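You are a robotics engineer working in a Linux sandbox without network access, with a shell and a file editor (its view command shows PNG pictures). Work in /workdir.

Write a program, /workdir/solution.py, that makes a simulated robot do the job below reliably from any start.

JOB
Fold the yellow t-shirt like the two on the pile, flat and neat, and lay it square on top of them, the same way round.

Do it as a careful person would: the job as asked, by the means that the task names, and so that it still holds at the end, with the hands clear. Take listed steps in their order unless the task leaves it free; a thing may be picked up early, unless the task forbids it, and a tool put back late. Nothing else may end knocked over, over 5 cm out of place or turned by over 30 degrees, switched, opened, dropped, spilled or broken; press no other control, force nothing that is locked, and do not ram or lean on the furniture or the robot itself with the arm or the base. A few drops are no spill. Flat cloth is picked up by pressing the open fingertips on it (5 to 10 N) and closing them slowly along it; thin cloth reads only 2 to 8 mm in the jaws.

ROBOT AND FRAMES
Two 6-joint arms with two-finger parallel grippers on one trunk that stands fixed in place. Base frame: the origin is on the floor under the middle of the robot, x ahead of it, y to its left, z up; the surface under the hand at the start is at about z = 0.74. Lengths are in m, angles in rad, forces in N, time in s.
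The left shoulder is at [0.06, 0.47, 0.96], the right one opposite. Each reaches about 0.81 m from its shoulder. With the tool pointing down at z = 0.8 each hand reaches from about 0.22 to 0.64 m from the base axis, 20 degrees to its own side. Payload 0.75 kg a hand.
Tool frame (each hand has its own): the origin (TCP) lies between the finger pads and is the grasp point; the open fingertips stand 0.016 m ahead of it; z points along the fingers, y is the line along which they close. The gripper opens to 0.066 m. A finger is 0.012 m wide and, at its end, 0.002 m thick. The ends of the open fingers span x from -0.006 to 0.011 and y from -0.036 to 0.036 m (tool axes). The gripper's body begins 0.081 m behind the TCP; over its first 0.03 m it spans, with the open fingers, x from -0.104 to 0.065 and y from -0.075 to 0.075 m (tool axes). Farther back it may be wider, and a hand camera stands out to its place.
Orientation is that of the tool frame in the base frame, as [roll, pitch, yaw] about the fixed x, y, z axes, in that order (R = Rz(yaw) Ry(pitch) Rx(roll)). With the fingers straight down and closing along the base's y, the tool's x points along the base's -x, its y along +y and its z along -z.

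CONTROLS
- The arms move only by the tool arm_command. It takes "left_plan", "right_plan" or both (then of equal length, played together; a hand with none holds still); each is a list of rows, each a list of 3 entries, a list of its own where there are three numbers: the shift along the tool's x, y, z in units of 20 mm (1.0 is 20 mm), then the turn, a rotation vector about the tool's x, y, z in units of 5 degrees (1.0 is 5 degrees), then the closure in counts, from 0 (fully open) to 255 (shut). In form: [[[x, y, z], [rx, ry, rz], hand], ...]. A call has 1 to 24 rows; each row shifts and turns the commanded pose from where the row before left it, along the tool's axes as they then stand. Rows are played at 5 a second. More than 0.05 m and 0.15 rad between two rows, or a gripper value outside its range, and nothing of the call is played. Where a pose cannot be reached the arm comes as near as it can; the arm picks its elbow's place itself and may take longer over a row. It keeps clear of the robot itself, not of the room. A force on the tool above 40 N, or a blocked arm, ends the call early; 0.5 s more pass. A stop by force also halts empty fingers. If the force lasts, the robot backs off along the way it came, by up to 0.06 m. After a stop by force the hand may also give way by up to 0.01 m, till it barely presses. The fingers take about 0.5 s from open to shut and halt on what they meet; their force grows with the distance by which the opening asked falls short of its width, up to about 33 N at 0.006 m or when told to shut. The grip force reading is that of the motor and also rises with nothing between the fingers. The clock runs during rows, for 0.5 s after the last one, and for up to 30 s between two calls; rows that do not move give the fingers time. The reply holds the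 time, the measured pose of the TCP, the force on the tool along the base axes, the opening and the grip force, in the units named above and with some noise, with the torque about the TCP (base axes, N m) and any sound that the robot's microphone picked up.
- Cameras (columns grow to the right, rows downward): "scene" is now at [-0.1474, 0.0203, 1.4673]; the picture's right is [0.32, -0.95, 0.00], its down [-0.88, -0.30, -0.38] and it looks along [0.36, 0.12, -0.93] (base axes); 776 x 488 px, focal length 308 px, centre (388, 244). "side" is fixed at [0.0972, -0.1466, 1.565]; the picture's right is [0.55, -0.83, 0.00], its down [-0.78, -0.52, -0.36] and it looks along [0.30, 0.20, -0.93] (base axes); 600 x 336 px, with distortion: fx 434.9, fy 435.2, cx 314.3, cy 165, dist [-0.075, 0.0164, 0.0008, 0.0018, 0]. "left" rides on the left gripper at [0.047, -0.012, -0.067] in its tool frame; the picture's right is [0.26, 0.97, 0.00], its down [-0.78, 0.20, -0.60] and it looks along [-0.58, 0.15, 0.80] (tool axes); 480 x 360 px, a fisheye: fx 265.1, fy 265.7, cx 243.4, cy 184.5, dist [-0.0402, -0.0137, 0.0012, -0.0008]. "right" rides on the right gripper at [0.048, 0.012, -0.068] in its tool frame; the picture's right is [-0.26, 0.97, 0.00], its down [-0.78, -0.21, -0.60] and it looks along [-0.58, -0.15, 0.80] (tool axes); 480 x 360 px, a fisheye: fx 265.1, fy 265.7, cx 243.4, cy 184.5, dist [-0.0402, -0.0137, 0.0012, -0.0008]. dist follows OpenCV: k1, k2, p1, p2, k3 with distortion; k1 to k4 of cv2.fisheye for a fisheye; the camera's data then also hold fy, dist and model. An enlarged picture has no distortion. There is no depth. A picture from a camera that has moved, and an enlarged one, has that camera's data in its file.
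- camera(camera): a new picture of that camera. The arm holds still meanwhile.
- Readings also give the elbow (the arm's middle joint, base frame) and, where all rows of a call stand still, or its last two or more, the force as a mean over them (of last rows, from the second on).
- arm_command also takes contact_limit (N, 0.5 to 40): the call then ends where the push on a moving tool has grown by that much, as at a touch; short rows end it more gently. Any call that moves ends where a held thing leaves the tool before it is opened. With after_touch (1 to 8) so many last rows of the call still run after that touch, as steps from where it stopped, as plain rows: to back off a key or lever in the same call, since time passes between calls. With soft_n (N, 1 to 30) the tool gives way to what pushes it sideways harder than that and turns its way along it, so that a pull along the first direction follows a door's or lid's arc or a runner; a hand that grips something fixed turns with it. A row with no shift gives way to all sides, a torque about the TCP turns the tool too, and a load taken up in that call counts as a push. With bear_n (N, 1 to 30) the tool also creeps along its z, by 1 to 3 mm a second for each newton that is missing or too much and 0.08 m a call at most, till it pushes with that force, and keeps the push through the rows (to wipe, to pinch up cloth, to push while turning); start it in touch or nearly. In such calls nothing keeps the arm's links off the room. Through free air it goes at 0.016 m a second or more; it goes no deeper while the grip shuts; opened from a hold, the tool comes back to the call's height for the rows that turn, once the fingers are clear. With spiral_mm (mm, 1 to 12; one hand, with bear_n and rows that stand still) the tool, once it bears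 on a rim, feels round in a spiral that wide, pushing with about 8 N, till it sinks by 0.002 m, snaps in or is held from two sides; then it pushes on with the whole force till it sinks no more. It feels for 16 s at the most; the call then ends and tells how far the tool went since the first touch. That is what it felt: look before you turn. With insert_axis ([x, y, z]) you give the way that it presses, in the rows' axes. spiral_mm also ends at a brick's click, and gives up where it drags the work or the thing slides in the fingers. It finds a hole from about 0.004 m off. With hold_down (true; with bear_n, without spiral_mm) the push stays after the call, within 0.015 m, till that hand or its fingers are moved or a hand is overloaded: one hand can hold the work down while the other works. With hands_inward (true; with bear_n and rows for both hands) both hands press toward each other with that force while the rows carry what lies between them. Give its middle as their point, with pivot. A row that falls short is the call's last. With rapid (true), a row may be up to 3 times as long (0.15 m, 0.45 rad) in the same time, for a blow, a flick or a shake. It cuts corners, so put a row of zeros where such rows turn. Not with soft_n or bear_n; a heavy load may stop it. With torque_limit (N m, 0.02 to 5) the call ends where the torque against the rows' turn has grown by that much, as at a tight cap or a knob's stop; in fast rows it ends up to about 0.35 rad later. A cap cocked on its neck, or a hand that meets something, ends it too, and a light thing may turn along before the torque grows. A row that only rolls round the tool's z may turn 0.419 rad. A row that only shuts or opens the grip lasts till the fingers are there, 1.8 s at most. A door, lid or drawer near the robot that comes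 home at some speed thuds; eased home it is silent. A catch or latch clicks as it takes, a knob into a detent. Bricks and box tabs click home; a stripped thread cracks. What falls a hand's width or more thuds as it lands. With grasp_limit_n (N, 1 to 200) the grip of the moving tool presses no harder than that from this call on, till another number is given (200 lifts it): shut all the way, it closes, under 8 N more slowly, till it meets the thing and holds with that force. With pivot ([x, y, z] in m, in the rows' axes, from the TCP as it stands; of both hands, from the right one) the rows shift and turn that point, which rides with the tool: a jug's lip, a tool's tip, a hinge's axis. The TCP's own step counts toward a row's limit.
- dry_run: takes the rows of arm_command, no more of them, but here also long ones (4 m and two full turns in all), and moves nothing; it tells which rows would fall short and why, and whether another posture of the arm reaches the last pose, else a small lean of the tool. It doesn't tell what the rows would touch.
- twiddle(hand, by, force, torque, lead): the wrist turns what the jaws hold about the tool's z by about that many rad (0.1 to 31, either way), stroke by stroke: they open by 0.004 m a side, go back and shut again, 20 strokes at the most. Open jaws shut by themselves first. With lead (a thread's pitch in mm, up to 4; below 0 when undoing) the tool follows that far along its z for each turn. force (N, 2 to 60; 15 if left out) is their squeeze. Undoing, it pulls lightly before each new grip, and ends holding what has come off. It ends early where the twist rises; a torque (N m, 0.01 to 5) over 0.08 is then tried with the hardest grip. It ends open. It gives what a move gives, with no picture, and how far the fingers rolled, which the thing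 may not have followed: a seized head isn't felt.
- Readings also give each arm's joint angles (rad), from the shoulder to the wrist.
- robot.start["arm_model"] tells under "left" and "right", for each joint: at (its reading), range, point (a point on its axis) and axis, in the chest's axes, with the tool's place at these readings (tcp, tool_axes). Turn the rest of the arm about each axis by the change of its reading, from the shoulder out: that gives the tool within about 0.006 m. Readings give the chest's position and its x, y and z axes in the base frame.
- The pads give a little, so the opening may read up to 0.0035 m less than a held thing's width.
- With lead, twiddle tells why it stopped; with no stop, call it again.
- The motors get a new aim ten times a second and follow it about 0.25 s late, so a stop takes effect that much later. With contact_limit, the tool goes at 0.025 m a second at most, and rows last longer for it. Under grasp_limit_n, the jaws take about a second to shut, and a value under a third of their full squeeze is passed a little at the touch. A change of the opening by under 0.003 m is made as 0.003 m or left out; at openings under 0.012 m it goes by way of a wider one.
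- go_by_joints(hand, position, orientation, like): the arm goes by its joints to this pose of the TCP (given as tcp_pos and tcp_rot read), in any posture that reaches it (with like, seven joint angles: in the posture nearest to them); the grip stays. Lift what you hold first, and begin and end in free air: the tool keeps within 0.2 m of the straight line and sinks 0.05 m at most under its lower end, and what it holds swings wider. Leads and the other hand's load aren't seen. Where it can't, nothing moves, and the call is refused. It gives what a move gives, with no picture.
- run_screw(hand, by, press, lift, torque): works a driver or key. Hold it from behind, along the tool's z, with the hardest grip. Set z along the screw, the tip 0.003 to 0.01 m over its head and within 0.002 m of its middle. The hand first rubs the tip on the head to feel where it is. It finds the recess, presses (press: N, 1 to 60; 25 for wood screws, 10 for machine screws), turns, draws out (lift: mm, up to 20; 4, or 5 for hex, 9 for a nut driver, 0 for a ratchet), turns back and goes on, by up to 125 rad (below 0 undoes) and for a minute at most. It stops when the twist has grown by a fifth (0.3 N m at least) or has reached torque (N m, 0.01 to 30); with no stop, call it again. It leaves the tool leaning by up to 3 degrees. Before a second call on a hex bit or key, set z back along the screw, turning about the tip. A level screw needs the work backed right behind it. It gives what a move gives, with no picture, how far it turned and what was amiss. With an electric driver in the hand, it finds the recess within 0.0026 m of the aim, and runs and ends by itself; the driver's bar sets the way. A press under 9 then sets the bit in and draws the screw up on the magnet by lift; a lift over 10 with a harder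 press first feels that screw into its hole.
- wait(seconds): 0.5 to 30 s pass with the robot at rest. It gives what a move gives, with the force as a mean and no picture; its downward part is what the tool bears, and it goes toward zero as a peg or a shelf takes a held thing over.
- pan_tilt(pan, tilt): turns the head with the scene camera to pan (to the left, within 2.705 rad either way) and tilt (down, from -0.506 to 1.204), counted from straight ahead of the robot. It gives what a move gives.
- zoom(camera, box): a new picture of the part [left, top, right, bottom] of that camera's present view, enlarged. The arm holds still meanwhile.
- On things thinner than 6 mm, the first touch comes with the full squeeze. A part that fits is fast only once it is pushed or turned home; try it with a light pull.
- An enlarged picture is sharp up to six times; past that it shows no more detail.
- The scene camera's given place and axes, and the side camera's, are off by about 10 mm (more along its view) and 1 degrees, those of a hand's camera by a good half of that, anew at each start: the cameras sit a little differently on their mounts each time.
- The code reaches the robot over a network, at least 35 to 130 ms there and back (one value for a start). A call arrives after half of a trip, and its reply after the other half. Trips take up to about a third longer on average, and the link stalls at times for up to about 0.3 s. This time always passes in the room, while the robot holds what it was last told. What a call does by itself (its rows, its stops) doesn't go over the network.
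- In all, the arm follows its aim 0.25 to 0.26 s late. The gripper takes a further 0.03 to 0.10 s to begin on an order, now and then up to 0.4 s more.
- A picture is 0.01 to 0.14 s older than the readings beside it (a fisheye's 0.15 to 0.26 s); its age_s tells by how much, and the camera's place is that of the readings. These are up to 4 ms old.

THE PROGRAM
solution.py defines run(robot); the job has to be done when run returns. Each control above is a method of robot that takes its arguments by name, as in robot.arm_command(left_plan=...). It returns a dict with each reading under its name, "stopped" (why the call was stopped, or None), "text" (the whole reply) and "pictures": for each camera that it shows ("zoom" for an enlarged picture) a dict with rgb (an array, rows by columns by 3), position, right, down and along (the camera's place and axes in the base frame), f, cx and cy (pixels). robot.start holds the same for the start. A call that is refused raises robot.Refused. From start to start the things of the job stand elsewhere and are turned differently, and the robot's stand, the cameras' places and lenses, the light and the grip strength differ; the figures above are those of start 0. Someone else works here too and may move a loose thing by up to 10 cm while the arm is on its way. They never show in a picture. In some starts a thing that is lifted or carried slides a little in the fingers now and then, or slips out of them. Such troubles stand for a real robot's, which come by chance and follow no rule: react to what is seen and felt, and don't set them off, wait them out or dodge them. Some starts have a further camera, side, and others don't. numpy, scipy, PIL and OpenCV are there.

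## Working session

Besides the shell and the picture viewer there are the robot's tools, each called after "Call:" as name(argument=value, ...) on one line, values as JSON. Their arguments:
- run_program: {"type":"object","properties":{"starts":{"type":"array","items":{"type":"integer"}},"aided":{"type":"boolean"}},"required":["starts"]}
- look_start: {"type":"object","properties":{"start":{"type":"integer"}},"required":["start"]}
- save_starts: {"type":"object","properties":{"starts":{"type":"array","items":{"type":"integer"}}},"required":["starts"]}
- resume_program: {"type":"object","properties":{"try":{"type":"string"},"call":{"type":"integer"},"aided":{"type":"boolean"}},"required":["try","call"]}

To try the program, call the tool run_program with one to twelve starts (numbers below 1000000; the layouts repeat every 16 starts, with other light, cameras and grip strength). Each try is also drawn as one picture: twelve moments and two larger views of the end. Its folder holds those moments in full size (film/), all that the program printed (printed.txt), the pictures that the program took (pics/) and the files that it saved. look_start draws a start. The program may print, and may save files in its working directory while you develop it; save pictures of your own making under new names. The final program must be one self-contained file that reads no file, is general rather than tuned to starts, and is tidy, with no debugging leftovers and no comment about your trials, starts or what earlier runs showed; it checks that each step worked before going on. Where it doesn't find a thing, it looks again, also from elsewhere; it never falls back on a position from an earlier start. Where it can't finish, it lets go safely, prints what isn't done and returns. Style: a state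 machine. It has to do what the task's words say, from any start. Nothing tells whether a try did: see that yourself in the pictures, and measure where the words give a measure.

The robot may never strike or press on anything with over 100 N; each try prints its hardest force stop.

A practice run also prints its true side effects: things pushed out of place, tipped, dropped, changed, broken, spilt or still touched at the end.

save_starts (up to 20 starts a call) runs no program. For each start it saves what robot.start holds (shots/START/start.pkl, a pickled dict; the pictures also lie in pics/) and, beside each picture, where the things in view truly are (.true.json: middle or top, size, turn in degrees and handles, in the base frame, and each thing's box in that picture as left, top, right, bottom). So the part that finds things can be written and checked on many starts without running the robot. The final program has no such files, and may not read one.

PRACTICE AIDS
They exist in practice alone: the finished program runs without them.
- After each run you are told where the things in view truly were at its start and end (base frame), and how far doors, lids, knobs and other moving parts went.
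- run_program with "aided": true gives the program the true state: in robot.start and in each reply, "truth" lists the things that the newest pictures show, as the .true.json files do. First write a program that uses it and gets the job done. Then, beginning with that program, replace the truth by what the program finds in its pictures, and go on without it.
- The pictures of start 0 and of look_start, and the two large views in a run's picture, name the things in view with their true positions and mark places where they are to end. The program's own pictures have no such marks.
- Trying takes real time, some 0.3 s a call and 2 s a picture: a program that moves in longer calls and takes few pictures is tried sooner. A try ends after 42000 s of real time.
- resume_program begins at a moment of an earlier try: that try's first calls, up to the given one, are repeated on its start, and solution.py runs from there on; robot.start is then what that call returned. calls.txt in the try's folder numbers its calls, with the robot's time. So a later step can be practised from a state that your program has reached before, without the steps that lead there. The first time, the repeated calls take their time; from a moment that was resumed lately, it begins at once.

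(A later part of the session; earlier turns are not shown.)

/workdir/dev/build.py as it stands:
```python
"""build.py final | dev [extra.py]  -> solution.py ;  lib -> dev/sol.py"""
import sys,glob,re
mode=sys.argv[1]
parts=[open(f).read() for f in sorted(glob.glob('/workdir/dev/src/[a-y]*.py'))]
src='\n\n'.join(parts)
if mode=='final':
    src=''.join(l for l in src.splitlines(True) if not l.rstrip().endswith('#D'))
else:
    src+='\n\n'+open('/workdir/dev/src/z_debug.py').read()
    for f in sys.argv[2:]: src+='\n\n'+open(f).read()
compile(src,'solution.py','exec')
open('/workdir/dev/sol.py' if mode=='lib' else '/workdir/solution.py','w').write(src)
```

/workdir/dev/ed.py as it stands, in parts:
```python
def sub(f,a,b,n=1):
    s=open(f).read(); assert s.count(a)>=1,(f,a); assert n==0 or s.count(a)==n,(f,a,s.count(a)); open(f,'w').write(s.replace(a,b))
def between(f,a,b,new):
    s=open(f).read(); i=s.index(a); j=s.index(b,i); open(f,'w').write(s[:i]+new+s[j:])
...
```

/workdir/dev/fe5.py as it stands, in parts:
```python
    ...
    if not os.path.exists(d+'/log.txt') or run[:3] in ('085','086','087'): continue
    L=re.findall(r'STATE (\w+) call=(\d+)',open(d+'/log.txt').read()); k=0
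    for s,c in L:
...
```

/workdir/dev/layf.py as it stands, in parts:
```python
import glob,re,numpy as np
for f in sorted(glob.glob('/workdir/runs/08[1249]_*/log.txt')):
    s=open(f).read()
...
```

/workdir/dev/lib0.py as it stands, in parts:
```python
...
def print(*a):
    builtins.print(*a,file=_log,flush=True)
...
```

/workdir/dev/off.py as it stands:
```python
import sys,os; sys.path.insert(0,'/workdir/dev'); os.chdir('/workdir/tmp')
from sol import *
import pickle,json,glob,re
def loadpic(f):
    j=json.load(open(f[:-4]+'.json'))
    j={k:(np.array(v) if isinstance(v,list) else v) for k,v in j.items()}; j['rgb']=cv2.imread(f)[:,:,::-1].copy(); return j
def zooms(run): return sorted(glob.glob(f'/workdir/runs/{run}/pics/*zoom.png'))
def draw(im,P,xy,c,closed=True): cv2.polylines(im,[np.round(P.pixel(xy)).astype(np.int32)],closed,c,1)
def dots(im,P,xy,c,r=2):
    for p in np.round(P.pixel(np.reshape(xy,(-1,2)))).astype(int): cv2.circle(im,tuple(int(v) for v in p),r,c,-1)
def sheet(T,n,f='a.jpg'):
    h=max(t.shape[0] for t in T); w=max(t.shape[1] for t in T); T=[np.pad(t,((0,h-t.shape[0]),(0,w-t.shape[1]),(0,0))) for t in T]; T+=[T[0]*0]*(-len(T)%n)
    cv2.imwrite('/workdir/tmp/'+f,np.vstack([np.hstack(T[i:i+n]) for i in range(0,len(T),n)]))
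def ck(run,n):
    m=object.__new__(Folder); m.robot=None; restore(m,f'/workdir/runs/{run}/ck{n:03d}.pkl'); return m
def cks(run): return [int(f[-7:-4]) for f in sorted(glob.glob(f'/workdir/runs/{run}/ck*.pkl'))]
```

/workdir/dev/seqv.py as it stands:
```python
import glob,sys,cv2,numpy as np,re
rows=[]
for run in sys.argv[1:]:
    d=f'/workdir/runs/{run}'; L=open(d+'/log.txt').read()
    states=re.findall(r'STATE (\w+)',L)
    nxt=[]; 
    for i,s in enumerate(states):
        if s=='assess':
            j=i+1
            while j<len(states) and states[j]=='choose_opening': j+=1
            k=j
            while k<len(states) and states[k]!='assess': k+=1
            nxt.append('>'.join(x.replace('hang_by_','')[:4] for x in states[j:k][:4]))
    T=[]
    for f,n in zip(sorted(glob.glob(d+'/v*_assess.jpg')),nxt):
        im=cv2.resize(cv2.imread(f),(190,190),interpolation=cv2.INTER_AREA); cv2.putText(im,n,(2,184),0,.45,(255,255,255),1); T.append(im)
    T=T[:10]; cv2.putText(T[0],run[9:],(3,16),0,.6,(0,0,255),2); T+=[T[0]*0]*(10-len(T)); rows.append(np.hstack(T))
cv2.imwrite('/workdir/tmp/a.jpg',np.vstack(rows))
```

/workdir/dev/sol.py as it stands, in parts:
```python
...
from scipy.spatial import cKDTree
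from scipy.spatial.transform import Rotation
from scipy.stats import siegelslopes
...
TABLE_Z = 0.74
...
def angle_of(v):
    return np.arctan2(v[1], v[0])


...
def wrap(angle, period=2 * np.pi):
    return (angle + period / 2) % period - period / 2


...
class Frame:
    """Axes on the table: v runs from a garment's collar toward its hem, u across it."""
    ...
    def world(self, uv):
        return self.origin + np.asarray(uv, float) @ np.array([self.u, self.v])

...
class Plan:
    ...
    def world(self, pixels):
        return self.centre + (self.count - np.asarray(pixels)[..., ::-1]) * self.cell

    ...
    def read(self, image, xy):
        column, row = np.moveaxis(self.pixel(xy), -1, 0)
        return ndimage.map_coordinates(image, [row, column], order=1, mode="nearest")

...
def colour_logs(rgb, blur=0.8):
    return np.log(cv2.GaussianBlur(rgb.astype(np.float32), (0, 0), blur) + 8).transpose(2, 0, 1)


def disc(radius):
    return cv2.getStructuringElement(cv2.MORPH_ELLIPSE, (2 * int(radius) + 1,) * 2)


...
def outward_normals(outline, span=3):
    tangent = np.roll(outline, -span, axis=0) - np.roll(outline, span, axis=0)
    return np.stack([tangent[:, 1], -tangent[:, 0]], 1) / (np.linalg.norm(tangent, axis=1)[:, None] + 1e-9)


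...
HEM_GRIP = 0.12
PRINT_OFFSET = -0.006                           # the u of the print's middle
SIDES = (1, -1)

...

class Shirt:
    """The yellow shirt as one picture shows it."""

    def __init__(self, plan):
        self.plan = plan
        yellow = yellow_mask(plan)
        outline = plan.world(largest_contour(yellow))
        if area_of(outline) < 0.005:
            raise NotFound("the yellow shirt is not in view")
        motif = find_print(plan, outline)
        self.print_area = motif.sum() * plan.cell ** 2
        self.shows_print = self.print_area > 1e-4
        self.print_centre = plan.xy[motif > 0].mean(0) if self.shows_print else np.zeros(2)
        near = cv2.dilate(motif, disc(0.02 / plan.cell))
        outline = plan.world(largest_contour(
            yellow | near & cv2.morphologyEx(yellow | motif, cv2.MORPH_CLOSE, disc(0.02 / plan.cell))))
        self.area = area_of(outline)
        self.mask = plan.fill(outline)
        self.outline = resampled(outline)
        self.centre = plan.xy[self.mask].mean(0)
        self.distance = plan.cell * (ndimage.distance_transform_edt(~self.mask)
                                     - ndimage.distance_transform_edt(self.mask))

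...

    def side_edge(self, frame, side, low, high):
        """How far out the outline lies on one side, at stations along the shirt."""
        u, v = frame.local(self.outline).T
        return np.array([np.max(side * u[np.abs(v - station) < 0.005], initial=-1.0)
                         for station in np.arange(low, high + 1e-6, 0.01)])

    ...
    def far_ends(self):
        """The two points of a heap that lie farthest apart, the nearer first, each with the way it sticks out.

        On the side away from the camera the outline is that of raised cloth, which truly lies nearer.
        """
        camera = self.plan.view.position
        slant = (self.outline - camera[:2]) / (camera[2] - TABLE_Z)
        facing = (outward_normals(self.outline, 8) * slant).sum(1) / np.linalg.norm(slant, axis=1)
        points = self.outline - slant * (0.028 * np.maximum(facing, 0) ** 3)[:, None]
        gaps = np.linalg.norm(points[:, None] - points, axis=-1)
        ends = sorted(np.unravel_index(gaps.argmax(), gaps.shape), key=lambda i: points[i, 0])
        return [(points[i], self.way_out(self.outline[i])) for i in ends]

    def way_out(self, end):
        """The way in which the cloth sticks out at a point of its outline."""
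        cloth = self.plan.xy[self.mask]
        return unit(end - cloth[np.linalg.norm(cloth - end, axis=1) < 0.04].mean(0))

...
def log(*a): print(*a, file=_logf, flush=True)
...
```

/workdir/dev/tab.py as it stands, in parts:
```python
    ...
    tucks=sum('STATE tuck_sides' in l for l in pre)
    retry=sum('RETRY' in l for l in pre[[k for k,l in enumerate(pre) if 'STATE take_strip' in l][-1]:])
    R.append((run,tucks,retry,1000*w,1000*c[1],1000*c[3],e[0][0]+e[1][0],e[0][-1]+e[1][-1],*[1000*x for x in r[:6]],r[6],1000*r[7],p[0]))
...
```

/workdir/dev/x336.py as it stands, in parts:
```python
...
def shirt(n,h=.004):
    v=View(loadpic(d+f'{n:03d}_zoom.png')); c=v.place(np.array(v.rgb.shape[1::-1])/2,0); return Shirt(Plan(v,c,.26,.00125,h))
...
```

```bash
cd /workdir; python3 dev/seqv.py 069_start183 074_start190 076_start215 076_start220 082_start300 082_start301 064_start170 $(for f in runs/0[78]*/log.txt; do r=$(basename $(dirname $f)); s=${r#*start}; [ $((s%16)) -ne 10 ] && grep -q "STATE recover" $f && echo $r; done | grep -v "190\|215\|220\|300\|301" | head -5); cp tmp/a.jpg tmp/b.jpg; python3 dev/allpics.py 090_start330 20 100; grep -n "def swung" -A22 dev/src/a_base.py; grep -n "def yellow_mask" -B12 -A45 dev/src/c_scene.py
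```

```text
188:def swung(hand, tip, rot):
189-    """The least turn of rot about the vertical with which the hand reaches tip, or comes nearest to it."""
190-    turn = wrap(azimuth(hand, tip) - angle_of(rot.apply(UP)))
191-    options = Rotation.from_rotvec(np.linspace(0, turn, 41)[:, None] * UP) * rot
192-    return options[int(np.minimum(reach_margin(hand, tip, options), 0.002).argmax())]
193-
194-
195-def forearm_points(hand, tip, rot):
196-    """Points on the forearm's axis, from the wrist to the elbow, which stands upward."""
197-    wrist = tip + rot.apply(WRIST)
198-    way = wrist - SHOULDER[hand]
199-    along = (UPPER_ARM ** 2 - FOREARM ** 2 + way @ way) / (2 * np.linalg.norm(way))
200-    rise = np.sqrt(max(UPPER_ARM ** 2 - along ** 2, 0))
201-    elbow = SHOULDER[hand] + along * unit(way) + rise * unit(UP - way * way[2] / (way @ way))
202-    return np.linspace(wrist, elbow, 16)
203-
204-
205-def untwisted(hand, tip, rot):
206-    """rot, turned toward straight down as far as the wrist needs to stay bent and to keep off its rolls' ends."""
207-    fingers = rot.apply(UP)
208-    turn = unit(np.cross(fingers, -UP) + 1e-9) * np.arccos(np.clip(-fingers[2], -1, 1))
209-    for share in np.linspace(0, 1, 31):
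210-        option = Rotation.from_rotvec(share * turn) * rot
27-    turns, marks = np.radians(np.arange(360)), np.arange(0.05, 1.2, plan.cell)
28-    votes = [np.histogram(points[np.abs(wrap(facing - turn)) < 0.3] @ heading(turn), marks)[0] for turn in turns]
29-    votes = ndimage.convolve1d(votes, [1, 2, 2, 1], axis=1)
30-    first = votes.max(1).reshape(4, 90).sum(0).argmax()
31-    normals, distances = [], []
32-    for near in (first + 90 * np.arange(4)[:, None] + np.arange(-3, 4)) % 360:
33-        best = near[votes[near].max(1).argmax()]
34-        normals.append(heading(turns[best]))
35-        distances.append(marks[votes[best].argmax() + 1 if votes[best].max() * plan.cell > 1.0 else -1])
36-    return inside + [np.linalg.solve([normals[i - 1], normals[i]], [distances[i - 1], distances[i]]) for i in range(4)]
37-
38-
39:def yellow_mask(plan):
40-    """What is yellower than the table around it, which turns yellowish in strong light; gaps in glare are closed."""
41-    red, green, blue = colour_logs(plan.rgb)
42-    yellow = 2 * green - red - blue
43-    small = cv2.resize(yellow, None, fx=plan.cell / 0.008, fy=plan.cell / 0.008, interpolation=cv2.INTER_AREA)
44-    bare = (small < 0.33) & (small > -0.02)
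45-    for _ in range(3):
46-        weight = cv2.GaussianBlur(bare.astype(np.float32), (0, 0), 5)
47-        level = cv2.GaussianBlur(small * bare, (0, 0), 5) / (weight + 1e-3)
48-        bare &= small < level + 0.1
49-    excess = yellow - cv2.resize(level, yellow.shape[::-1])
50-    glare = plan.rgb[..., 1] > 248
51-    mask = cv2.morphologyEx((excess > np.where(glare, 0.17, 0.27)).astype(np.uint8), cv2.MORPH_OPEN, disc(1))
52-    return mask | glare & cv2.morphologyEx(mask, cv2.MORPH_CLOSE, disc(0.015 / plan.cell))
53-
54-
55-def blue_mask(plan):
56-    red, _, blue = colour_logs(plan.rgb)
57-    return cv2.morphologyEx((blue - red > 0.12).astype(np.uint8), cv2.MORPH_OPEN, disc(1))
58-
59-
60-def resampled(outline, step=0.003):
61-    """A closed outline with evenly spaced points, running counter-clockwise."""
62-    if cv2.contourArea(outline.astype(np.float32), oriented=True) < 0:
63-        outline = outline[::-1]
64-    closed = ndimage.gaussian_filter1d(outline, 1.0, axis=0, mode="wrap")
65-    closed = np.vstack([closed, closed[:1]])
66-    run = np.r_[0, np.cumsum(np.linalg.norm(np.diff(closed, axis=0), axis=1))]
67-    marks = np.arange(0, run[-1], step)
68-    return np.stack([np.interp(marks, run, column) for column in closed.T], 1)
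69-
70-
71-def outward_normals(outline, span=3):
72-    tangent = np.roll(outline, -span, axis=0) - np.roll(outline, span, axis=0)
73-    return np.stack([tangent[:, 1], -tangent[:, 0]], 1) / (np.linalg.norm(tangent, axis=1)[:, None] + 1e-9)
74-
75-
76-def true_outline(plan, outline, thickness):
77-    """A thick thing's outline without what its rounded edge hides behind it in a slanted view."""
78-    normals = outward_normals(outline, 5)
79-    slant = ((outline - plan.view.position[:2]) * normals).sum(1) / (plan.view.position[2] - TABLE_Z)
80-    return outline - normals * (thickness / 2 * (np.hypot(1, slant) - 1))[:, None]
81-
82-
83-def extent_of(outline, frame):
84-    """The lowest and the highest (u, v) of an outline, without its small bumps."""
```

View /workdir/tmp/b.jpg

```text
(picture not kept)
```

```bash
cd /workdir; sed -n 40,400p dev/src/a_base.py; cat dev/x_var.py dev/x_run.py dev/ed.py; sed -n 1,82p dev/src/z_debug.py
```

```text
FASTEST_BEND = 0.22                             # of an elbow in one row; faster, the shoulder lags and the hand dips
# Outer points of a hand, from the fingertip in tool axes.
HAND_HULL = np.array([[x, y * side, z] for side in (-1, 1) for x, y, z in (
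    (0.018, 0.030, -0.040), (-0.018, 0.030, -0.040), (0.030, 0.045, -0.070), (-0.030, 0.045, -0.070),
    (0.035, 0.075, -0.097), (-0.035, 0.075, -0.097), (0.063, 0.020, -0.076), (0.040, 0.075, -0.130),
    (-0.080, 0.025, -0.100), (-0.125, 0.025, -0.105), (-0.125, 0.025, -0.150), (-0.045, 0.040, -0.216),
    (0.045, 0.040, -0.216))])


class StepFailed(Exception):
    """A step did not work; the state machine lets go and looks again."""


class NotFound(StepFailed):
    """Something is not in view; the state machine looks again from another pose of the head."""


class OutOfReach(StepFailed):
    """The hands can make none of these choices of grips; the state machine slides the shirt to where they can."""

    def __init__(self, *choices):
        super().__init__("the shirt lies out of reach")
        self.choices = choices


class GiveUp(Exception):
    """Trying again would not help; the state machine ends, and this tells what is not done."""


# ---------------------------------------------------------------- geometry

def unit(v):
    v = np.asarray(v, float)
    return v / np.linalg.norm(v)


def heading(angle):
    return np.array([np.cos(angle), np.sin(angle)])


def angle_of(v):
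    return np.arctan2(v[1], v[0])


def left_of(v):
    return np.array([-v[1], v[0]])


def wrap(angle, period=2 * np.pi):
    return (angle + period / 2) % period - period / 2


def at(xy, height):
    """The point that lies so high over a place on the table."""
    return np.array([xy[0], xy[1], TABLE_Z + height])


def depth_in(polygon, points):
    """How far points lie inside a convex polygon (below zero: outside)."""
    edges = np.roll(polygon, -1, axis=0) - polygon
    normals = np.stack([-edges[:, 1], edges[:, 0]], 1) / np.linalg.norm(edges, axis=1)[:, None]
    if (polygon.mean(0) - polygon[0]) @ normals[0] < 0:
        normals = -normals
    return (np.asarray(points)[..., :2] @ normals.T - (polygon * normals).sum(1)).min(-1)


class Frame:
    """Axes on the table: v runs from a garment's collar toward its hem, u across it."""

    def __init__(self, origin, along):
        self.origin = np.asarray(origin, float)
        self.v = unit(along)
        self.u = left_of(self.v)

    def world(self, uv):
        return self.origin + np.asarray(uv, float) @ np.array([self.u, self.v])

    def local(self, xy):
        return (np.asarray(xy)[..., :2] - self.origin) @ np.array([self.u, self.v]).T


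# ---------------------------------------------------------------- reach

def tool_rotation(yaw, pitch=0.0):
    """Fingers down, closing across the heading yaw, and pitched to point along that heading."""
    return Rotation.from_euler("ZY", [yaw, np.pi - pitch])


def azimuth(hand, point):
    return angle_of(np.asarray(point)[:2] - SHOULDER[hand][:2])


def nearer_hand(xy):
    return HANDS[int(xy[1] < 0)]


def wrist_range(height):
    """How far from the shoulder's axis the wrist gets at a height over the shoulder."""
    straight = np.sqrt(np.maximum((UPPER_ARM + FOREARM - 0.005) ** 2 - height ** 2, 0))
    drop = np.maximum(UPPER_ARM * np.sin(LOWEST_UPPER_ARM) - height, 0)
    bent = UPPER_ARM * np.cos(LOWEST_UPPER_ARM) + np.sqrt(np.maximum(FOREARM ** 2 - drop ** 2, 0))
    return np.minimum(straight, bent)


def reach_margin(hand, tip, rot):
    wrist = tip + rot.apply(WRIST) - SHOULDER[hand]
    return wrist_range(wrist[..., 2]) - np.hypot(wrist[..., 0], wrist[..., 1])


def elbow_bend(hand, tip, rot):
    way = np.linalg.norm(tip + rot.apply(WRIST) - SHOULDER[hand])
    return 2 * np.arccos(min(way / (UPPER_ARM + FOREARM), 1.0))


def longest_tilt(height):
    """The tool's tilt that reaches farthest with the hand still clear of the table."""
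    return np.interp(height, [0.0, 0.02, 0.06, 0.25], [STEEPEST_PITCH, 0.9, 1.1, 1.5])


def best_margin(hand, xy, height):
    """The reach to spare at places over the table when the tool tilts as far as it may."""
    tilt = longest_tilt(height)
    wrist_height = TABLE_Z + height - WRIST[2] * np.cos(tilt) - SHOULDER[hand][2]
    limit = wrist_range(wrist_height) - WRIST[2] * np.sin(tilt)
    return limit - np.linalg.norm(np.asarray(xy) - SHOULDER[hand][:2], axis=-1)


def within_reach(hand, tip):
    """A point that lies a little beyond a hand's reach, drawn in toward its shoulder."""
    missing = np.clip(0.003 - best_margin(hand, tip[:2], tip[2] - TABLE_Z), 0.0, 0.03)
    return tip - np.r_[missing * heading(azimuth(hand, tip)), 0.0]


def leaned(hand, tip, rot):
    """The orientation nearest to rot in which the hand reaches tip."""
    if reach_margin(hand, tip, rot) >= 0:
        return rot
    tilt = longest_tilt(tip[2] - TABLE_Z)
    goal = np.r_[heading(azimuth(hand, tip)) * np.sin(tilt), -np.cos(tilt)]
    fingers = rot.apply(UP)
    turn = unit(np.cross(fingers, goal) + 1e-9) * np.arccos(np.clip(fingers @ goal, -1, 1))
    options = Rotation.from_rotvec(np.linspace(0, 1, 41)[:, None] * turn) * rot
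    reached = np.flatnonzero(reach_margin(hand, tip, options) >= 0)
    if not len(reached):
        raise StepFailed(f"the {hand} hand cannot reach {np.round(tip, 3)}")
    return options[int(reached[0])]


def swung(hand, tip, rot):
    """The least turn of rot about the vertical with which the hand reaches tip, or comes nearest to it."""
    turn = wrap(azimuth(hand, tip) - angle_of(rot.apply(UP)))
    options = Rotation.from_rotvec(np.linspace(0, turn, 41)[:, None] * UP) * rot
    return options[int(np.minimum(reach_margin(hand, tip, options), 0.002).argmax())]


def forearm_points(hand, tip, rot):
    """Points on the forearm's axis, from the wrist to the elbow, which stands upward."""
    wrist = tip + rot.apply(WRIST)
    way = wrist - SHOULDER[hand]
    along = (UPPER_ARM ** 2 - FOREARM ** 2 + way @ way) / (2 * np.linalg.norm(way))
    rise = np.sqrt(max(UPPER_ARM ** 2 - along ** 2, 0))
    elbow = SHOULDER[hand] + along * unit(way) + rise * unit(UP - way * way[2] / (way @ way))
    return np.linspace(wrist, elbow, 16)


def untwisted(hand, tip, rot):
    """rot, turned toward straight down as far as the wrist needs to stay bent and to keep off its rolls' ends."""
    fingers = rot.apply(UP)
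    turn = unit(np.cross(fingers, -UP) + 1e-9) * np.arccos(np.clip(-fingers[2], -1, 1))
    for share in np.linspace(0, 1, 31):
        option = Rotation.from_rotvec(share * turn) * rot
        wrist, *_, elbow = forearm_points(hand, tip, option)
        along, beside = unit(wrist - elbow), np.r_[left_of(heading(azimuth(hand, wrist))), 0.0]
        bend = np.array([np.cross(beside, along), beside, along]) @ option.as_matrix()
        rolls = np.abs([angle_of(bend[:, 2]), angle_of(-bend[2])])
        if (rolls < FARTHEST_ROLLS).all() and bend[2, 2] < np.cos(LEAST_WRIST_BEND):
            return option
    return rot


def hand_points(tip, rot):
    return tip + rot.apply(HAND_HULL)


def depth_in_deck(points):
    return np.minimum(DECK_X + 0.018 - points[..., 0], DECK_Z + 0.015 - points[..., 2]).max(-1)


def feasible(hand, tip, rot):
    """The orientation nearest to rot in which the hand reaches tip and leans clear of the robot's deck."""
    for lean in np.arange(0, 1.1, 0.03):
        option = leaned(hand, tip, untwisted(hand, tip, Rotation.from_rotvec([0, lean, 0]) * rot))
        if depth_in_deck(hand_points(tip, option)) < 0:
            return option
    raise StepFailed(f"the {hand} hand would touch the robot's deck")


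def hands_gap(first, second):
    """The free distance between two hands, each given as (tip, rot), along the line between them."""
    a, b = hand_points(*first), hand_points(*second)
    line = unit((b.mean(0) - a.mean(0)) * [1, 1, 0])
    return (b @ line).min() - (a @ line).max()


def forearms_gap(poses):
    """How near a forearm's axis comes to the other hand; poses maps both hands to (tip, rot)."""
    return min(cKDTree(forearm_points(one, *poses[one])).query(hand_points(*poses[other]))[0].min()
               for one, other in (HANDS, HANDS[::-1]))


# ---------------------------------------------------------------- arms

Waypoint = namedtuple("Waypoint", "tip rot opening", defaults=(None, None, None))


class Arms:
    """Moves both hands through fingertip waypoints and keeps track of what they were told."""

    def __init__(self, robot):
        self.robot = robot
        self.reading = robot.start
        self.offset = {hand: np.zeros(3) for hand in HANDS}
        self.aim = {hand: self.measured(hand) for hand in HANDS}

    def shift_readings(self, offsets):
        """Takes into account that the fingertips truly lie beside where they are read."""
        for hand, offset in offsets.items():
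            self.offset[hand] = self.offset[hand] + np.r_[offset, 0.0]
            self.aim[hand] = self.aim[hand]._replace(tip=self.aim[hand].tip + np.r_[offset, 0.0])

    def measured(self, hand):
        rot = Rotation.from_euler("xyz", self.reading[f"{hand}_tcp_rot"])
        tip = np.array(self.reading[f"{hand}_tcp_pos"]) + rot.apply(FINGERTIP) + self.offset[hand]
        return Waypoint(tip, rot, self.reading[f"{hand}_opening"])

    def lag(self, hand):
        return self.measured(hand).tip - self.aim[hand].tip

    def height(self, hand):
        return self.measured(hand).tip[2] - TABLE_Z

    def holds(self, hand, least=ANY_CLOTH):
        return self.aim[hand].opening < 0.001 and self.measured(hand).opening > least

    def bearing(self, hand):
        """The force with which a sinking hand bears on what is under it, beyond the friction in its joints."""
        return self.reading[f"{hand}_ft_force"][2] - 4.0

    def span(self):
        return np.linalg.norm(self.measured("left").tip - self.measured("right").tip)

    def is_twisted(self, hand):
        """Whether the forearm has rolled far round, as it does where the wrist passes through straight."""
        return abs(self.reading[f"{hand}_joint angles"][4]) > 1.3

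    def go_by_joints(self, hand, goal):
        """Takes an empty hand to a waypoint in the arm's usual posture, whatever a stop has made of its aim."""
        self.reading = self.robot.go_by_joints(
            hand=hand, position=(goal.tip - self.offset[hand] - goal.rot.apply(FINGERTIP)).tolist(),
            orientation=goal.rot.as_euler("xyz").tolist(), like=self.robot.start[f"{hand}_joint angles"])
        self.aim[hand] = goal._replace(opening=self.aim[hand].opening)
        log("   by joints", hand, self.lag(hand), self.reading["stopped"], self.reading[f"{hand}_joint angles"])  #D

    def move(self, routes, speed=0.24):
        """Routes maps hands to equally many waypoints; what a waypoint leaves out is kept."""
        last = {hand: self.aim[hand] for hand in routes}
        steps = []
        for targets in zip(*routes.values()):
            goal = {hand: Waypoint(*(old if new is None else new for old, new in zip(last[hand], target)))
                    for hand, target in zip(routes, targets)}
            steps += self._between(last, goal, speed * 0.2)
            last = goal
        last = {hand: self.aim[hand] for hand in routes}
        rows = []
        for step in steps:
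            goal = {}
            for hand, (tip, rot, opening) in step.items():
                tip = within_reach(hand, tip - self.offset[hand])
                goal[hand] = Waypoint(tip + self.offset[hand], feasible(hand, tip, rot), opening)
            bending = max(abs(elbow_bend(hand, *goal[hand][:2]) - elbow_bend(hand, *last[hand][:2])) for hand in goal)
            rows += self._between(last, goal, 0.0485, bending / FASTEST_BEND)
            last = goal
        for first in range(0, len(rows), 24):
            self._play(rows[first:first + 24])

    @staticmethod
    def _between(start, goal, longest, fewest=1):
        turns = {hand: (start[hand].rot.inv() * goal[hand].rot).as_rotvec() for hand in goal}
        count = max(fewest, 1)
        for hand, turn in turns.items():
            way = np.linalg.norm(goal[hand].tip - start[hand].tip)
            angle = np.linalg.norm(turn)
            count = max(count, (way + 0.016 * angle) / 0.0495, way / longest - 1e-6, angle / 0.147)
        count = int(np.ceil(count))
        return [{hand: Waypoint(start[hand].tip + (goal[hand].tip - start[hand].tip) * share,
                                start[hand].rot * Rotation.from_rotvec(turn * share), goal[hand].opening)
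                 for hand, turn in turns.items()} for share in np.arange(1, count + 1) / count]

    def _play(self, rows):
        plans = {}
        for hand in rows[0]:
            plan, old = [], self.aim[hand]
            for new in (row[hand] for row in rows):
                shift = new.tip - new.rot.apply(FINGERTIP) - old.tip + old.rot.apply(FINGERTIP)
                closure = np.clip(255 * (1 - new.opening / FULL_OPENING), 0, 255)
                plan.append([(old.rot.inv().apply(shift) / 0.02).tolist(),
                             ((old.rot.inv() * new.rot).as_rotvec() / np.radians(5)).tolist(), int(closure)])
                old = new
            plans[f"{hand}_plan"] = plan
        self.reading = self.robot.arm_command(**plans)
        self.aim.update(rows[-1])
        log_move(self, rows)  #D
        missing = max(np.linalg.norm(self.lag(hand)) for hand in rows[0])
        if self.reading["stopped"] or "short by" in self.reading["text"] or missing > 0.05:
            log("   TEXT", [l for l in self.reading["text"].splitlines() if not l.startswith(("left", "right_", "right j", "chest", "head")) or "reach" in l])  #D
            for hand in rows[0]:
                reached = self.measured(hand)
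                opening = reached.opening if reached.opening > 0.009 else self.aim[hand].opening
                self.aim[hand] = reached._replace(opening=opening)
            if self.reading["stopped"] or missing > 0.025:
                raise StepFailed(self.reading["stopped"] or "a hand fell short of its way")
LIMIT=260
PILES=1
VARIANTS={279:dict(FORCE_SQUEEZES=2),306:dict(FORCE_SQUEEZES=2),320:dict(FORCE_SQUEEZES=2),316:dict(FORCE_SQUEEZES=2,SQ_H=.012),317:dict(FORCE_SQUEEZES=2,SQ_H=.012),319:dict(FORCE_SQUEEZES=2,SQ_H=.012)}
_checkpoint=checkpoint
def checkpoint(m,state):
    _checkpoint(m,state)
    t=m.arms.reading['time_s']
    if t>LIMIT and state.__name__ in ('open_heap','hang_by_ends','hang_by_hem','hang_by_crease') or t>LIMIT+70: raise KeyboardInterrupt
def run(robot):
    globals().update(VARIANTS.get(start_no(),{}))
    try: Folder(Counted(robot)).run()
    except BaseException:
        import traceback; log(traceback.format_exc()[-900:])
def sub(f,a,b,n=1):
    s=open(f).read(); assert s.count(a)>=1,(f,a); assert n==0 or s.count(a)==n,(f,a,s.count(a)); open(f,'w').write(s.replace(a,b))
def between(f,a,b,new):
    s=open(f).read(); i=s.index(a); j=s.index(b,i); open(f,'w').write(s[:i]+new+s[j:])
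A,B,C,D,P,M=['/workdir/dev/src/'+n+'.py' for n in('a_base','b_camera','c_scene','d_shirt','e_plan','f_machine')]
import time as _time, os as _os, pickle as _pickle
np.set_printoptions(precision=3, suppress=True, linewidth=200)
_t0 = _time.time(); _logf = open('log.txt', 'a'); _shots = []
def log(*a): print(*a, file=_logf, flush=True)
def log_move(arms, rows):
    r = arms.reading
    log(f"  . t={r['time_s']} real={_time.time()-_t0:.0f} n={len(rows)}", *[f"{h[0]}:{arms.measured(h).tip} lag{np.round(arms.lag(h)*1000).astype(int)} F{np.round(r[h+'_ft_force']).astype(int)} o={r[h+'_opening']*1000:.1f}" for h in rows[0]])
def log_truth(reply, tag=''):
    t = [x for x in reply.get('truth') or [] if 'own_corners' in x]
    if 'PILES' in globals(): log('   piles', [(x['name'][:8], x['centre'], x.get('yaw')) for x in reply.get('truth') or [] if 'own_corners' not in x])
    if t: log('   truth', tag, t[0]['own_corners'], t[0]['neck'], 'open', t[0]['lies_open'], 'top', t[0]['top_z'], 'corners', [c[:2] for c in t[0]['corners']])
    b = [x for x in reply.get('truth') or [] if 'blue' in x['name']]
    if t and b and np.linalg.norm(np.subtract(t[0]['centre'], b[0]['centre'])) < 0.09:
        f = Frame(b[0]['centre'][:2], -heading(np.radians(b[0]['yaw'] + 90)))
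        log('   TRUE on pile: corners', (1000 * f.local(t[0]['corners'])).round().tolist(), 'centre', (1000 * f.local(t[0]['centre'])).round(), 'neck', (1000 * f.local(t[0]['neck'])).round(), 'own', (1000 * f.local(t[0]['own_corners'])).round().tolist(), 'top', t[0]['top_z'], 'pile', b[0]['centre'], b[0]['yaw'])
def keep(rgb, tag='', S=390):
    im = np.ascontiguousarray(rgb[:, :, ::-1]); cv2.imwrite(f'v{len(_shots):02d}_{tag.split(" ")[0]}.jpg', im); k = min(S/im.shape[1], S/im.shape[0])
    im = cv2.resize(im, None, fx=k, fy=k, interpolation=cv2.INTER_AREA)[:S, :S]
    o = np.zeros((S, S, 3), np.uint8); o[:im.shape[0], :im.shape[1]] = im
    cv2.putText(o, f"{len(_shots)} {tag}", (3, 14), 0, .48, (255, 0, 0), 2); _shots.append(o)
    t = _shots + [o*0]*(-len(_shots) % 4)
    cv2.imwrite('mont0.jpg', np.vstack([np.hstack(t[i:i+4]) for i in range(0, len(t), 4)]))
def dump(name, obj): _pickle.dump(obj, open(name + '.pkl', 'wb'))
def start_no():
    import re; return int(re.search(r'start(\d+)', _os.getcwd()).group(1))
class Counted:
    def __init__(s, r, n=0): s.r = r; s.start = r.start; s.n = n; s.last = r.start; s.Refused = getattr(r, 'Refused', Exception)
    def __getattr__(s, k):
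        def f(**kw):
            out = getattr(s.r, k)(**kw); s.n += 1; s.last = out; return out
        return f
def show(m, tag=None):
    P = m.shirt.plan; im = P.rgb.copy()
    if m.pile: cv2.polylines(im, [np.round(P.pixel(m.pile.corners())).astype(np.int32)], True, (255, 0, 0), 1)
    keep(im, tag or m.state_name); log_truth(m.robot.last, 'look')
def checkpoint(m, state):
    m.state_name = state.__name__; n = getattr(m.robot, 'n', 0)
    log(f"STATE {state.__name__} call={n} t={m.arms.reading['time_s']} real={_time.time()-_t0:.0f}")
    def plain(x):
        if isinstance(x, (Waypoint, Grip)): return (type(x).__name__, tuple(x))
        if type(x) is tuple: return tuple(map(plain, x))
        if isinstance(x, (Frame, Box, Shirt, Plan, View, Arms)): return (type(x).__name__, {k: plain(v) for k, v in vars(x).items() if k not in ('robot', 'xy')})
        if isinstance(x, dict): return {k: plain(v) for k, v in x.items()}
        return x
    dump(f'ck{n:03d}', {k: plain(v.__name__ if k == 'lookout' else v) for k, v in vars(m).items() if k not in ('robot', 'head_poses', 'choices', 'first')})
def restore(m, path):
    def rich(x):
        if isinstance(x, tuple) and len(x) == 2 and isinstance(x[0], str):
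            if x[0] in ('Waypoint', 'Grip'): return globals()[x[0]](*x[1])
            o = object.__new__(globals()[x[0]]); vars(o).update(rich(x[1]))
            if x[0] == 'Plan':
                st = (o.count - np.arange(2*o.count))*o.cell; o.xy = np.stack(np.meshgrid(o.centre[0]+st, o.centre[1]+st, indexing='ij'), -1)
            return o
        if isinstance(x, dict): return {k: rich(v) for k, v in x.items()}
        if type(x) is tuple: return tuple(map(rich, x))
        return x
    vars(m).update(rich(_pickle.load(open(path, 'rb')))); m.arms.robot = m.robot
    if isinstance(getattr(m, 'lookout', 0), str): m.lookout = getattr(m, m.lookout)
    return getattr(m, m.state_name, None)

class Still:
    """answers moves with the present reading, to rebuild the commanded pose after a resume"""
    def __init__(s, r): s.r = r
    def arm_command(s, **k): return s.r
def resumed(robot, run, n, ck=None):
    c = Counted(robot, n); m = Folder(c) if 'left_tcp_pos' in robot.start else None
    if m is None: c.start = c.wait(seconds=.5); m = Folder(c)
    reading = c.start; state = restore(m, f'/workdir/runs/{run}/ck{(n if ck is None else ck):03d}.pkl'); m.arms.reading = reading
    return m, state
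def go(m, state, stop=(), limit=60):
    global checkpoint
    plain, t0 = checkpoint, m.arms.reading['time_s']
    def checkpoint(m, state):
        plain(m, state)
        if state.__name__ in stop or m.arms.reading['time_s'] > t0 + limit: raise KeyboardInterrupt
    m.first = state
    try: m.run()
    except KeyboardInterrupt: pass
    except Exception:
        import traceback; log(traceback.format_exc())

def log_packet(m):
```

```bash
cd /workdir/dev; cat > e9.py <<'EOF'
from ed import *
sub(C,'''def resampled(outline''','''def red_mask(plan):
    red, green, _ = colour_logs(plan.rgb)
    return cv2.morphologyEx((red - green > 0.5).astype(np.uint8), cv2.MORPH_OPEN, disc(1))


def resampled(outline''')
sub(D,'''PRINT_OFFSET = -0.006                           # the u of the print's middle
''','''PRINT_MIDDLE = np.array([-0.006, 0.104])        # of the print's blue part; its red lid lies toward the collar
''')
sub(M,"PRINT_OFFSET","PRINT_MIDDLE[0]")
sub(D,'''        self.outline = resampled(outline)
''','''        self.lid = plan.xy[(red_mask(plan) & near & self.mask) > 0]
        self.outline = resampled(outline)
''')
sub(D,'''    def side_edge(self''','''    def chest(self):
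        """The shirt's frame as its print tells it; None where too little of the print shows."""
        if self.print_area < 0.0014 or len(self.lid) * self.plan.cell ** 2 < 2e-4:
            return None
        frame = Frame(self.print_centre, self.print_centre - self.lid.mean(0))
        return Frame(frame.world(-PRINT_MIDDLE), frame.v)

    def side_edge(self''')
between(D,'''        """The two points of a heap that lie farthest apart''','''    def way_out''','''        """The two points of a heap that lie farthest apart, the nearer first, each with the way it sticks out.

        On the side away from the camera the outline is that of raised cloth, which truly lies nearer.
        A thin tip counts for less than a broad end.
        """
        camera = self.plan.view.position
        slant = (self.outline - camera[:2]) / (camera[2] - TABLE_Z)
        facing = (outward_normals(self.outline, 8) * slant).sum(1) / np.linalg.norm(slant, axis=1)
        points = self.outline - slant * (0.028 * np.maximum(facing, 0) ** 3)[:, None]
        blunt = ndimage.uniform_filter1d(points, 15, axis=0, mode="wrap")
        near = (cdist(points, blunt[list(farthest_pair(blunt))]) < 0.04).any(1).nonzero()[0]
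        ends = sorted(near[list(farthest_pair(points[near]))], key=lambda i: points[i, 0])
        return [(points[i], self.way_out(self.outline[i])) for i in ends]

''')
sub(D,'''class Shirt:''','''def farthest_pair(points):
    return list(np.unravel_index(cdist(points, points).argmax(), (len(points), len(points))))


class Shirt:''')
sub(D,"list(farthest_pair(blunt))","farthest_pair(blunt)"); sub(D,"list(farthest_pair(points[near]))","farthest_pair(points[near])")
sub(A,"from scipy.spatial.transform","from scipy.spatial.distance import cdist\nfrom scipy.spatial.transform")
EOF
PYTHONPATH=. python3 e9.py; python3 build.py lib x_par.py; cat > ch1.py <<'EOF'
from off import *
E=[]
for d in sorted(glob.glob('/workdir/runs/08[1249]_*')):
    run=d.split('/')[-1]
    for s,c in re.findall(r'STATE (\w+) call=(\d+)',open(d+'/log.txt').read()):
        if s in ('take_strip','hang_by_crease','hang_by_hem'):
            try: m=ck(run,int(c))
            except Exception: continue
            S=Shirt(m.shirt.plan)
            if not len(S.lid) or not S.shows_print or not m.frame: E.append((s,run,S.print_area*1e4,len(S.lid)*S.plan.cell**2*1e4,np.nan)); continue
            v=S.print_centre-S.lid.mean(0)
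            E.append((s,run,S.print_area*1e4,len(S.lid)*S.plan.cell**2*1e4,np.degrees(wrap(angle_of(v)-angle_of(m.frame.v)))))
for s in ('take_strip','hang_by_crease','hang_by_hem'):
    print(s,' '.join(f'{a:.0f}/{l:.1f}/{e:.0f}' for k,r,a,l,e in sorted(E,key=lambda e:e[2]) if k==s))
D=pickle.load(open('/workdir/dev/fe5.pkl','rb'))
class V: pass
out={}
for lay,run,k,o,cam in D:
    slant=(o-cam[:2])/(cam[2]-TABLE_Z); facing=(outward_normals(o,8)*slant).sum(1)/np.linalg.norm(slant,axis=1)
    P=o-slant*(.028*np.maximum(facing,0)**3)[:,None]; old=sorted(P[farthest_pair(P)].tolist())
    S=object.__new__(Shirt); S.outline=o; S.plan=V(); S.plan.view=V(); S.plan.view.position=cam; S.way_out=lambda e:0
    new=[e for e,_ in S.far_ends()]; dd=1000*np.linalg.norm(np.subtract(old,new),axis=1)
    if dd.max()>1 or lay==10: print(lay,run,k,dd.round(),np.degrees(angle_of(new[1]-new[0])).round(),np.degrees(angle_of(np.subtract(old[1],old[0]))).round())
EOF
python3 ch1.py
```

```text
take_strip 19/3.2/-9 20/3.3/-8 23/4.3/-7 23/4.0/0 23/2.9/-10 23/3.4/-4 24/5.4/1 25/4.1/-8 25/4.7/-1 25/4.1/-10 25/3.1/-7 25/1.6/3 26/4.3/-10 26/3.4/-13 26/4.1/-12 26/4.0/-14 26/4.2/-6 26/4.6/-3 26/3.5/-13 26/5.0/-9 26/4.2/-4 27/4.7/-7 27/4.4/-8 27/3.9/-7 27/4.0/1 28/4.3/-4 28/4.7/-1 28/4.4/-5 28/4.1/-7 28/1.4/5 29/4.1/-7 29/3.5/-15 29/4.5/-5 29/5.2/-2 29/2.5/-12 29/4.8/-4 29/4.2/-5 29/4.5/-5 30/3.6/-9 31/3.8/-7 32/2.0/0
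hang_by_crease 2/5.8/-60 4/4.8/-78 8/1.0/147 8/2.5/-47 10/4.6/-7 10/4.1/-35 11/4.9/-40 11/0.2/-34 11/2.7/-32 12/3.2/-22 12/2.7/-40 12/2.1/-48 13/1.2/-20 13/4.5/-39 13/0.1/-31 13/4.0/-40 14/1.8/1 14/3.5/-29 14/0.9/-38 15/2.1/-24 15/0.8/-41 15/5.6/-37 16/2.2/-22 16/4.9/-25 16/4.2/-18 16/4.0/5 17/2.6/-20 18/4.7/-18 18/3.0/-26 18/2.5/-29 19/2.6/-28 21/0.6/-29 21/5.6/-5 22/0.3/-19 23/1.6/-29 23/4.1/-7 23/3.3/-8 23/5.5/-18 24/5.5/-3 24/0.8/-15 24/2.0/0 25/5.2/-0 25/4.0/-11 26/4.6/-5 26/4.8/-12 26/5.8/-1 27/4.2/-3 27/4.5/-0 27/0.0/nan 27/0.2/-14 27/0.3/-29 27/4.6/-10 28/4.9/-13 29/5.0/-14 31/4.4/-16
hang_by_hem 0/0.0/nan 0/0.0/nan 0/0.0/nan 24/5.0/77 25/5.3/78Traceback (most recent call last):
  File "/workdir/dev/ch1.py", line 15, in <module>
    D=pickle.load(open('/workdir/dev/fe5.pkl','rb'))
                  ~~~~^^^^^^^^^^^^^^^^^^^^^^^^^^^^^
FileNotFoundError: [Errno 2] No such file or directory: '/workdir/dev/fe5.pkl'
```

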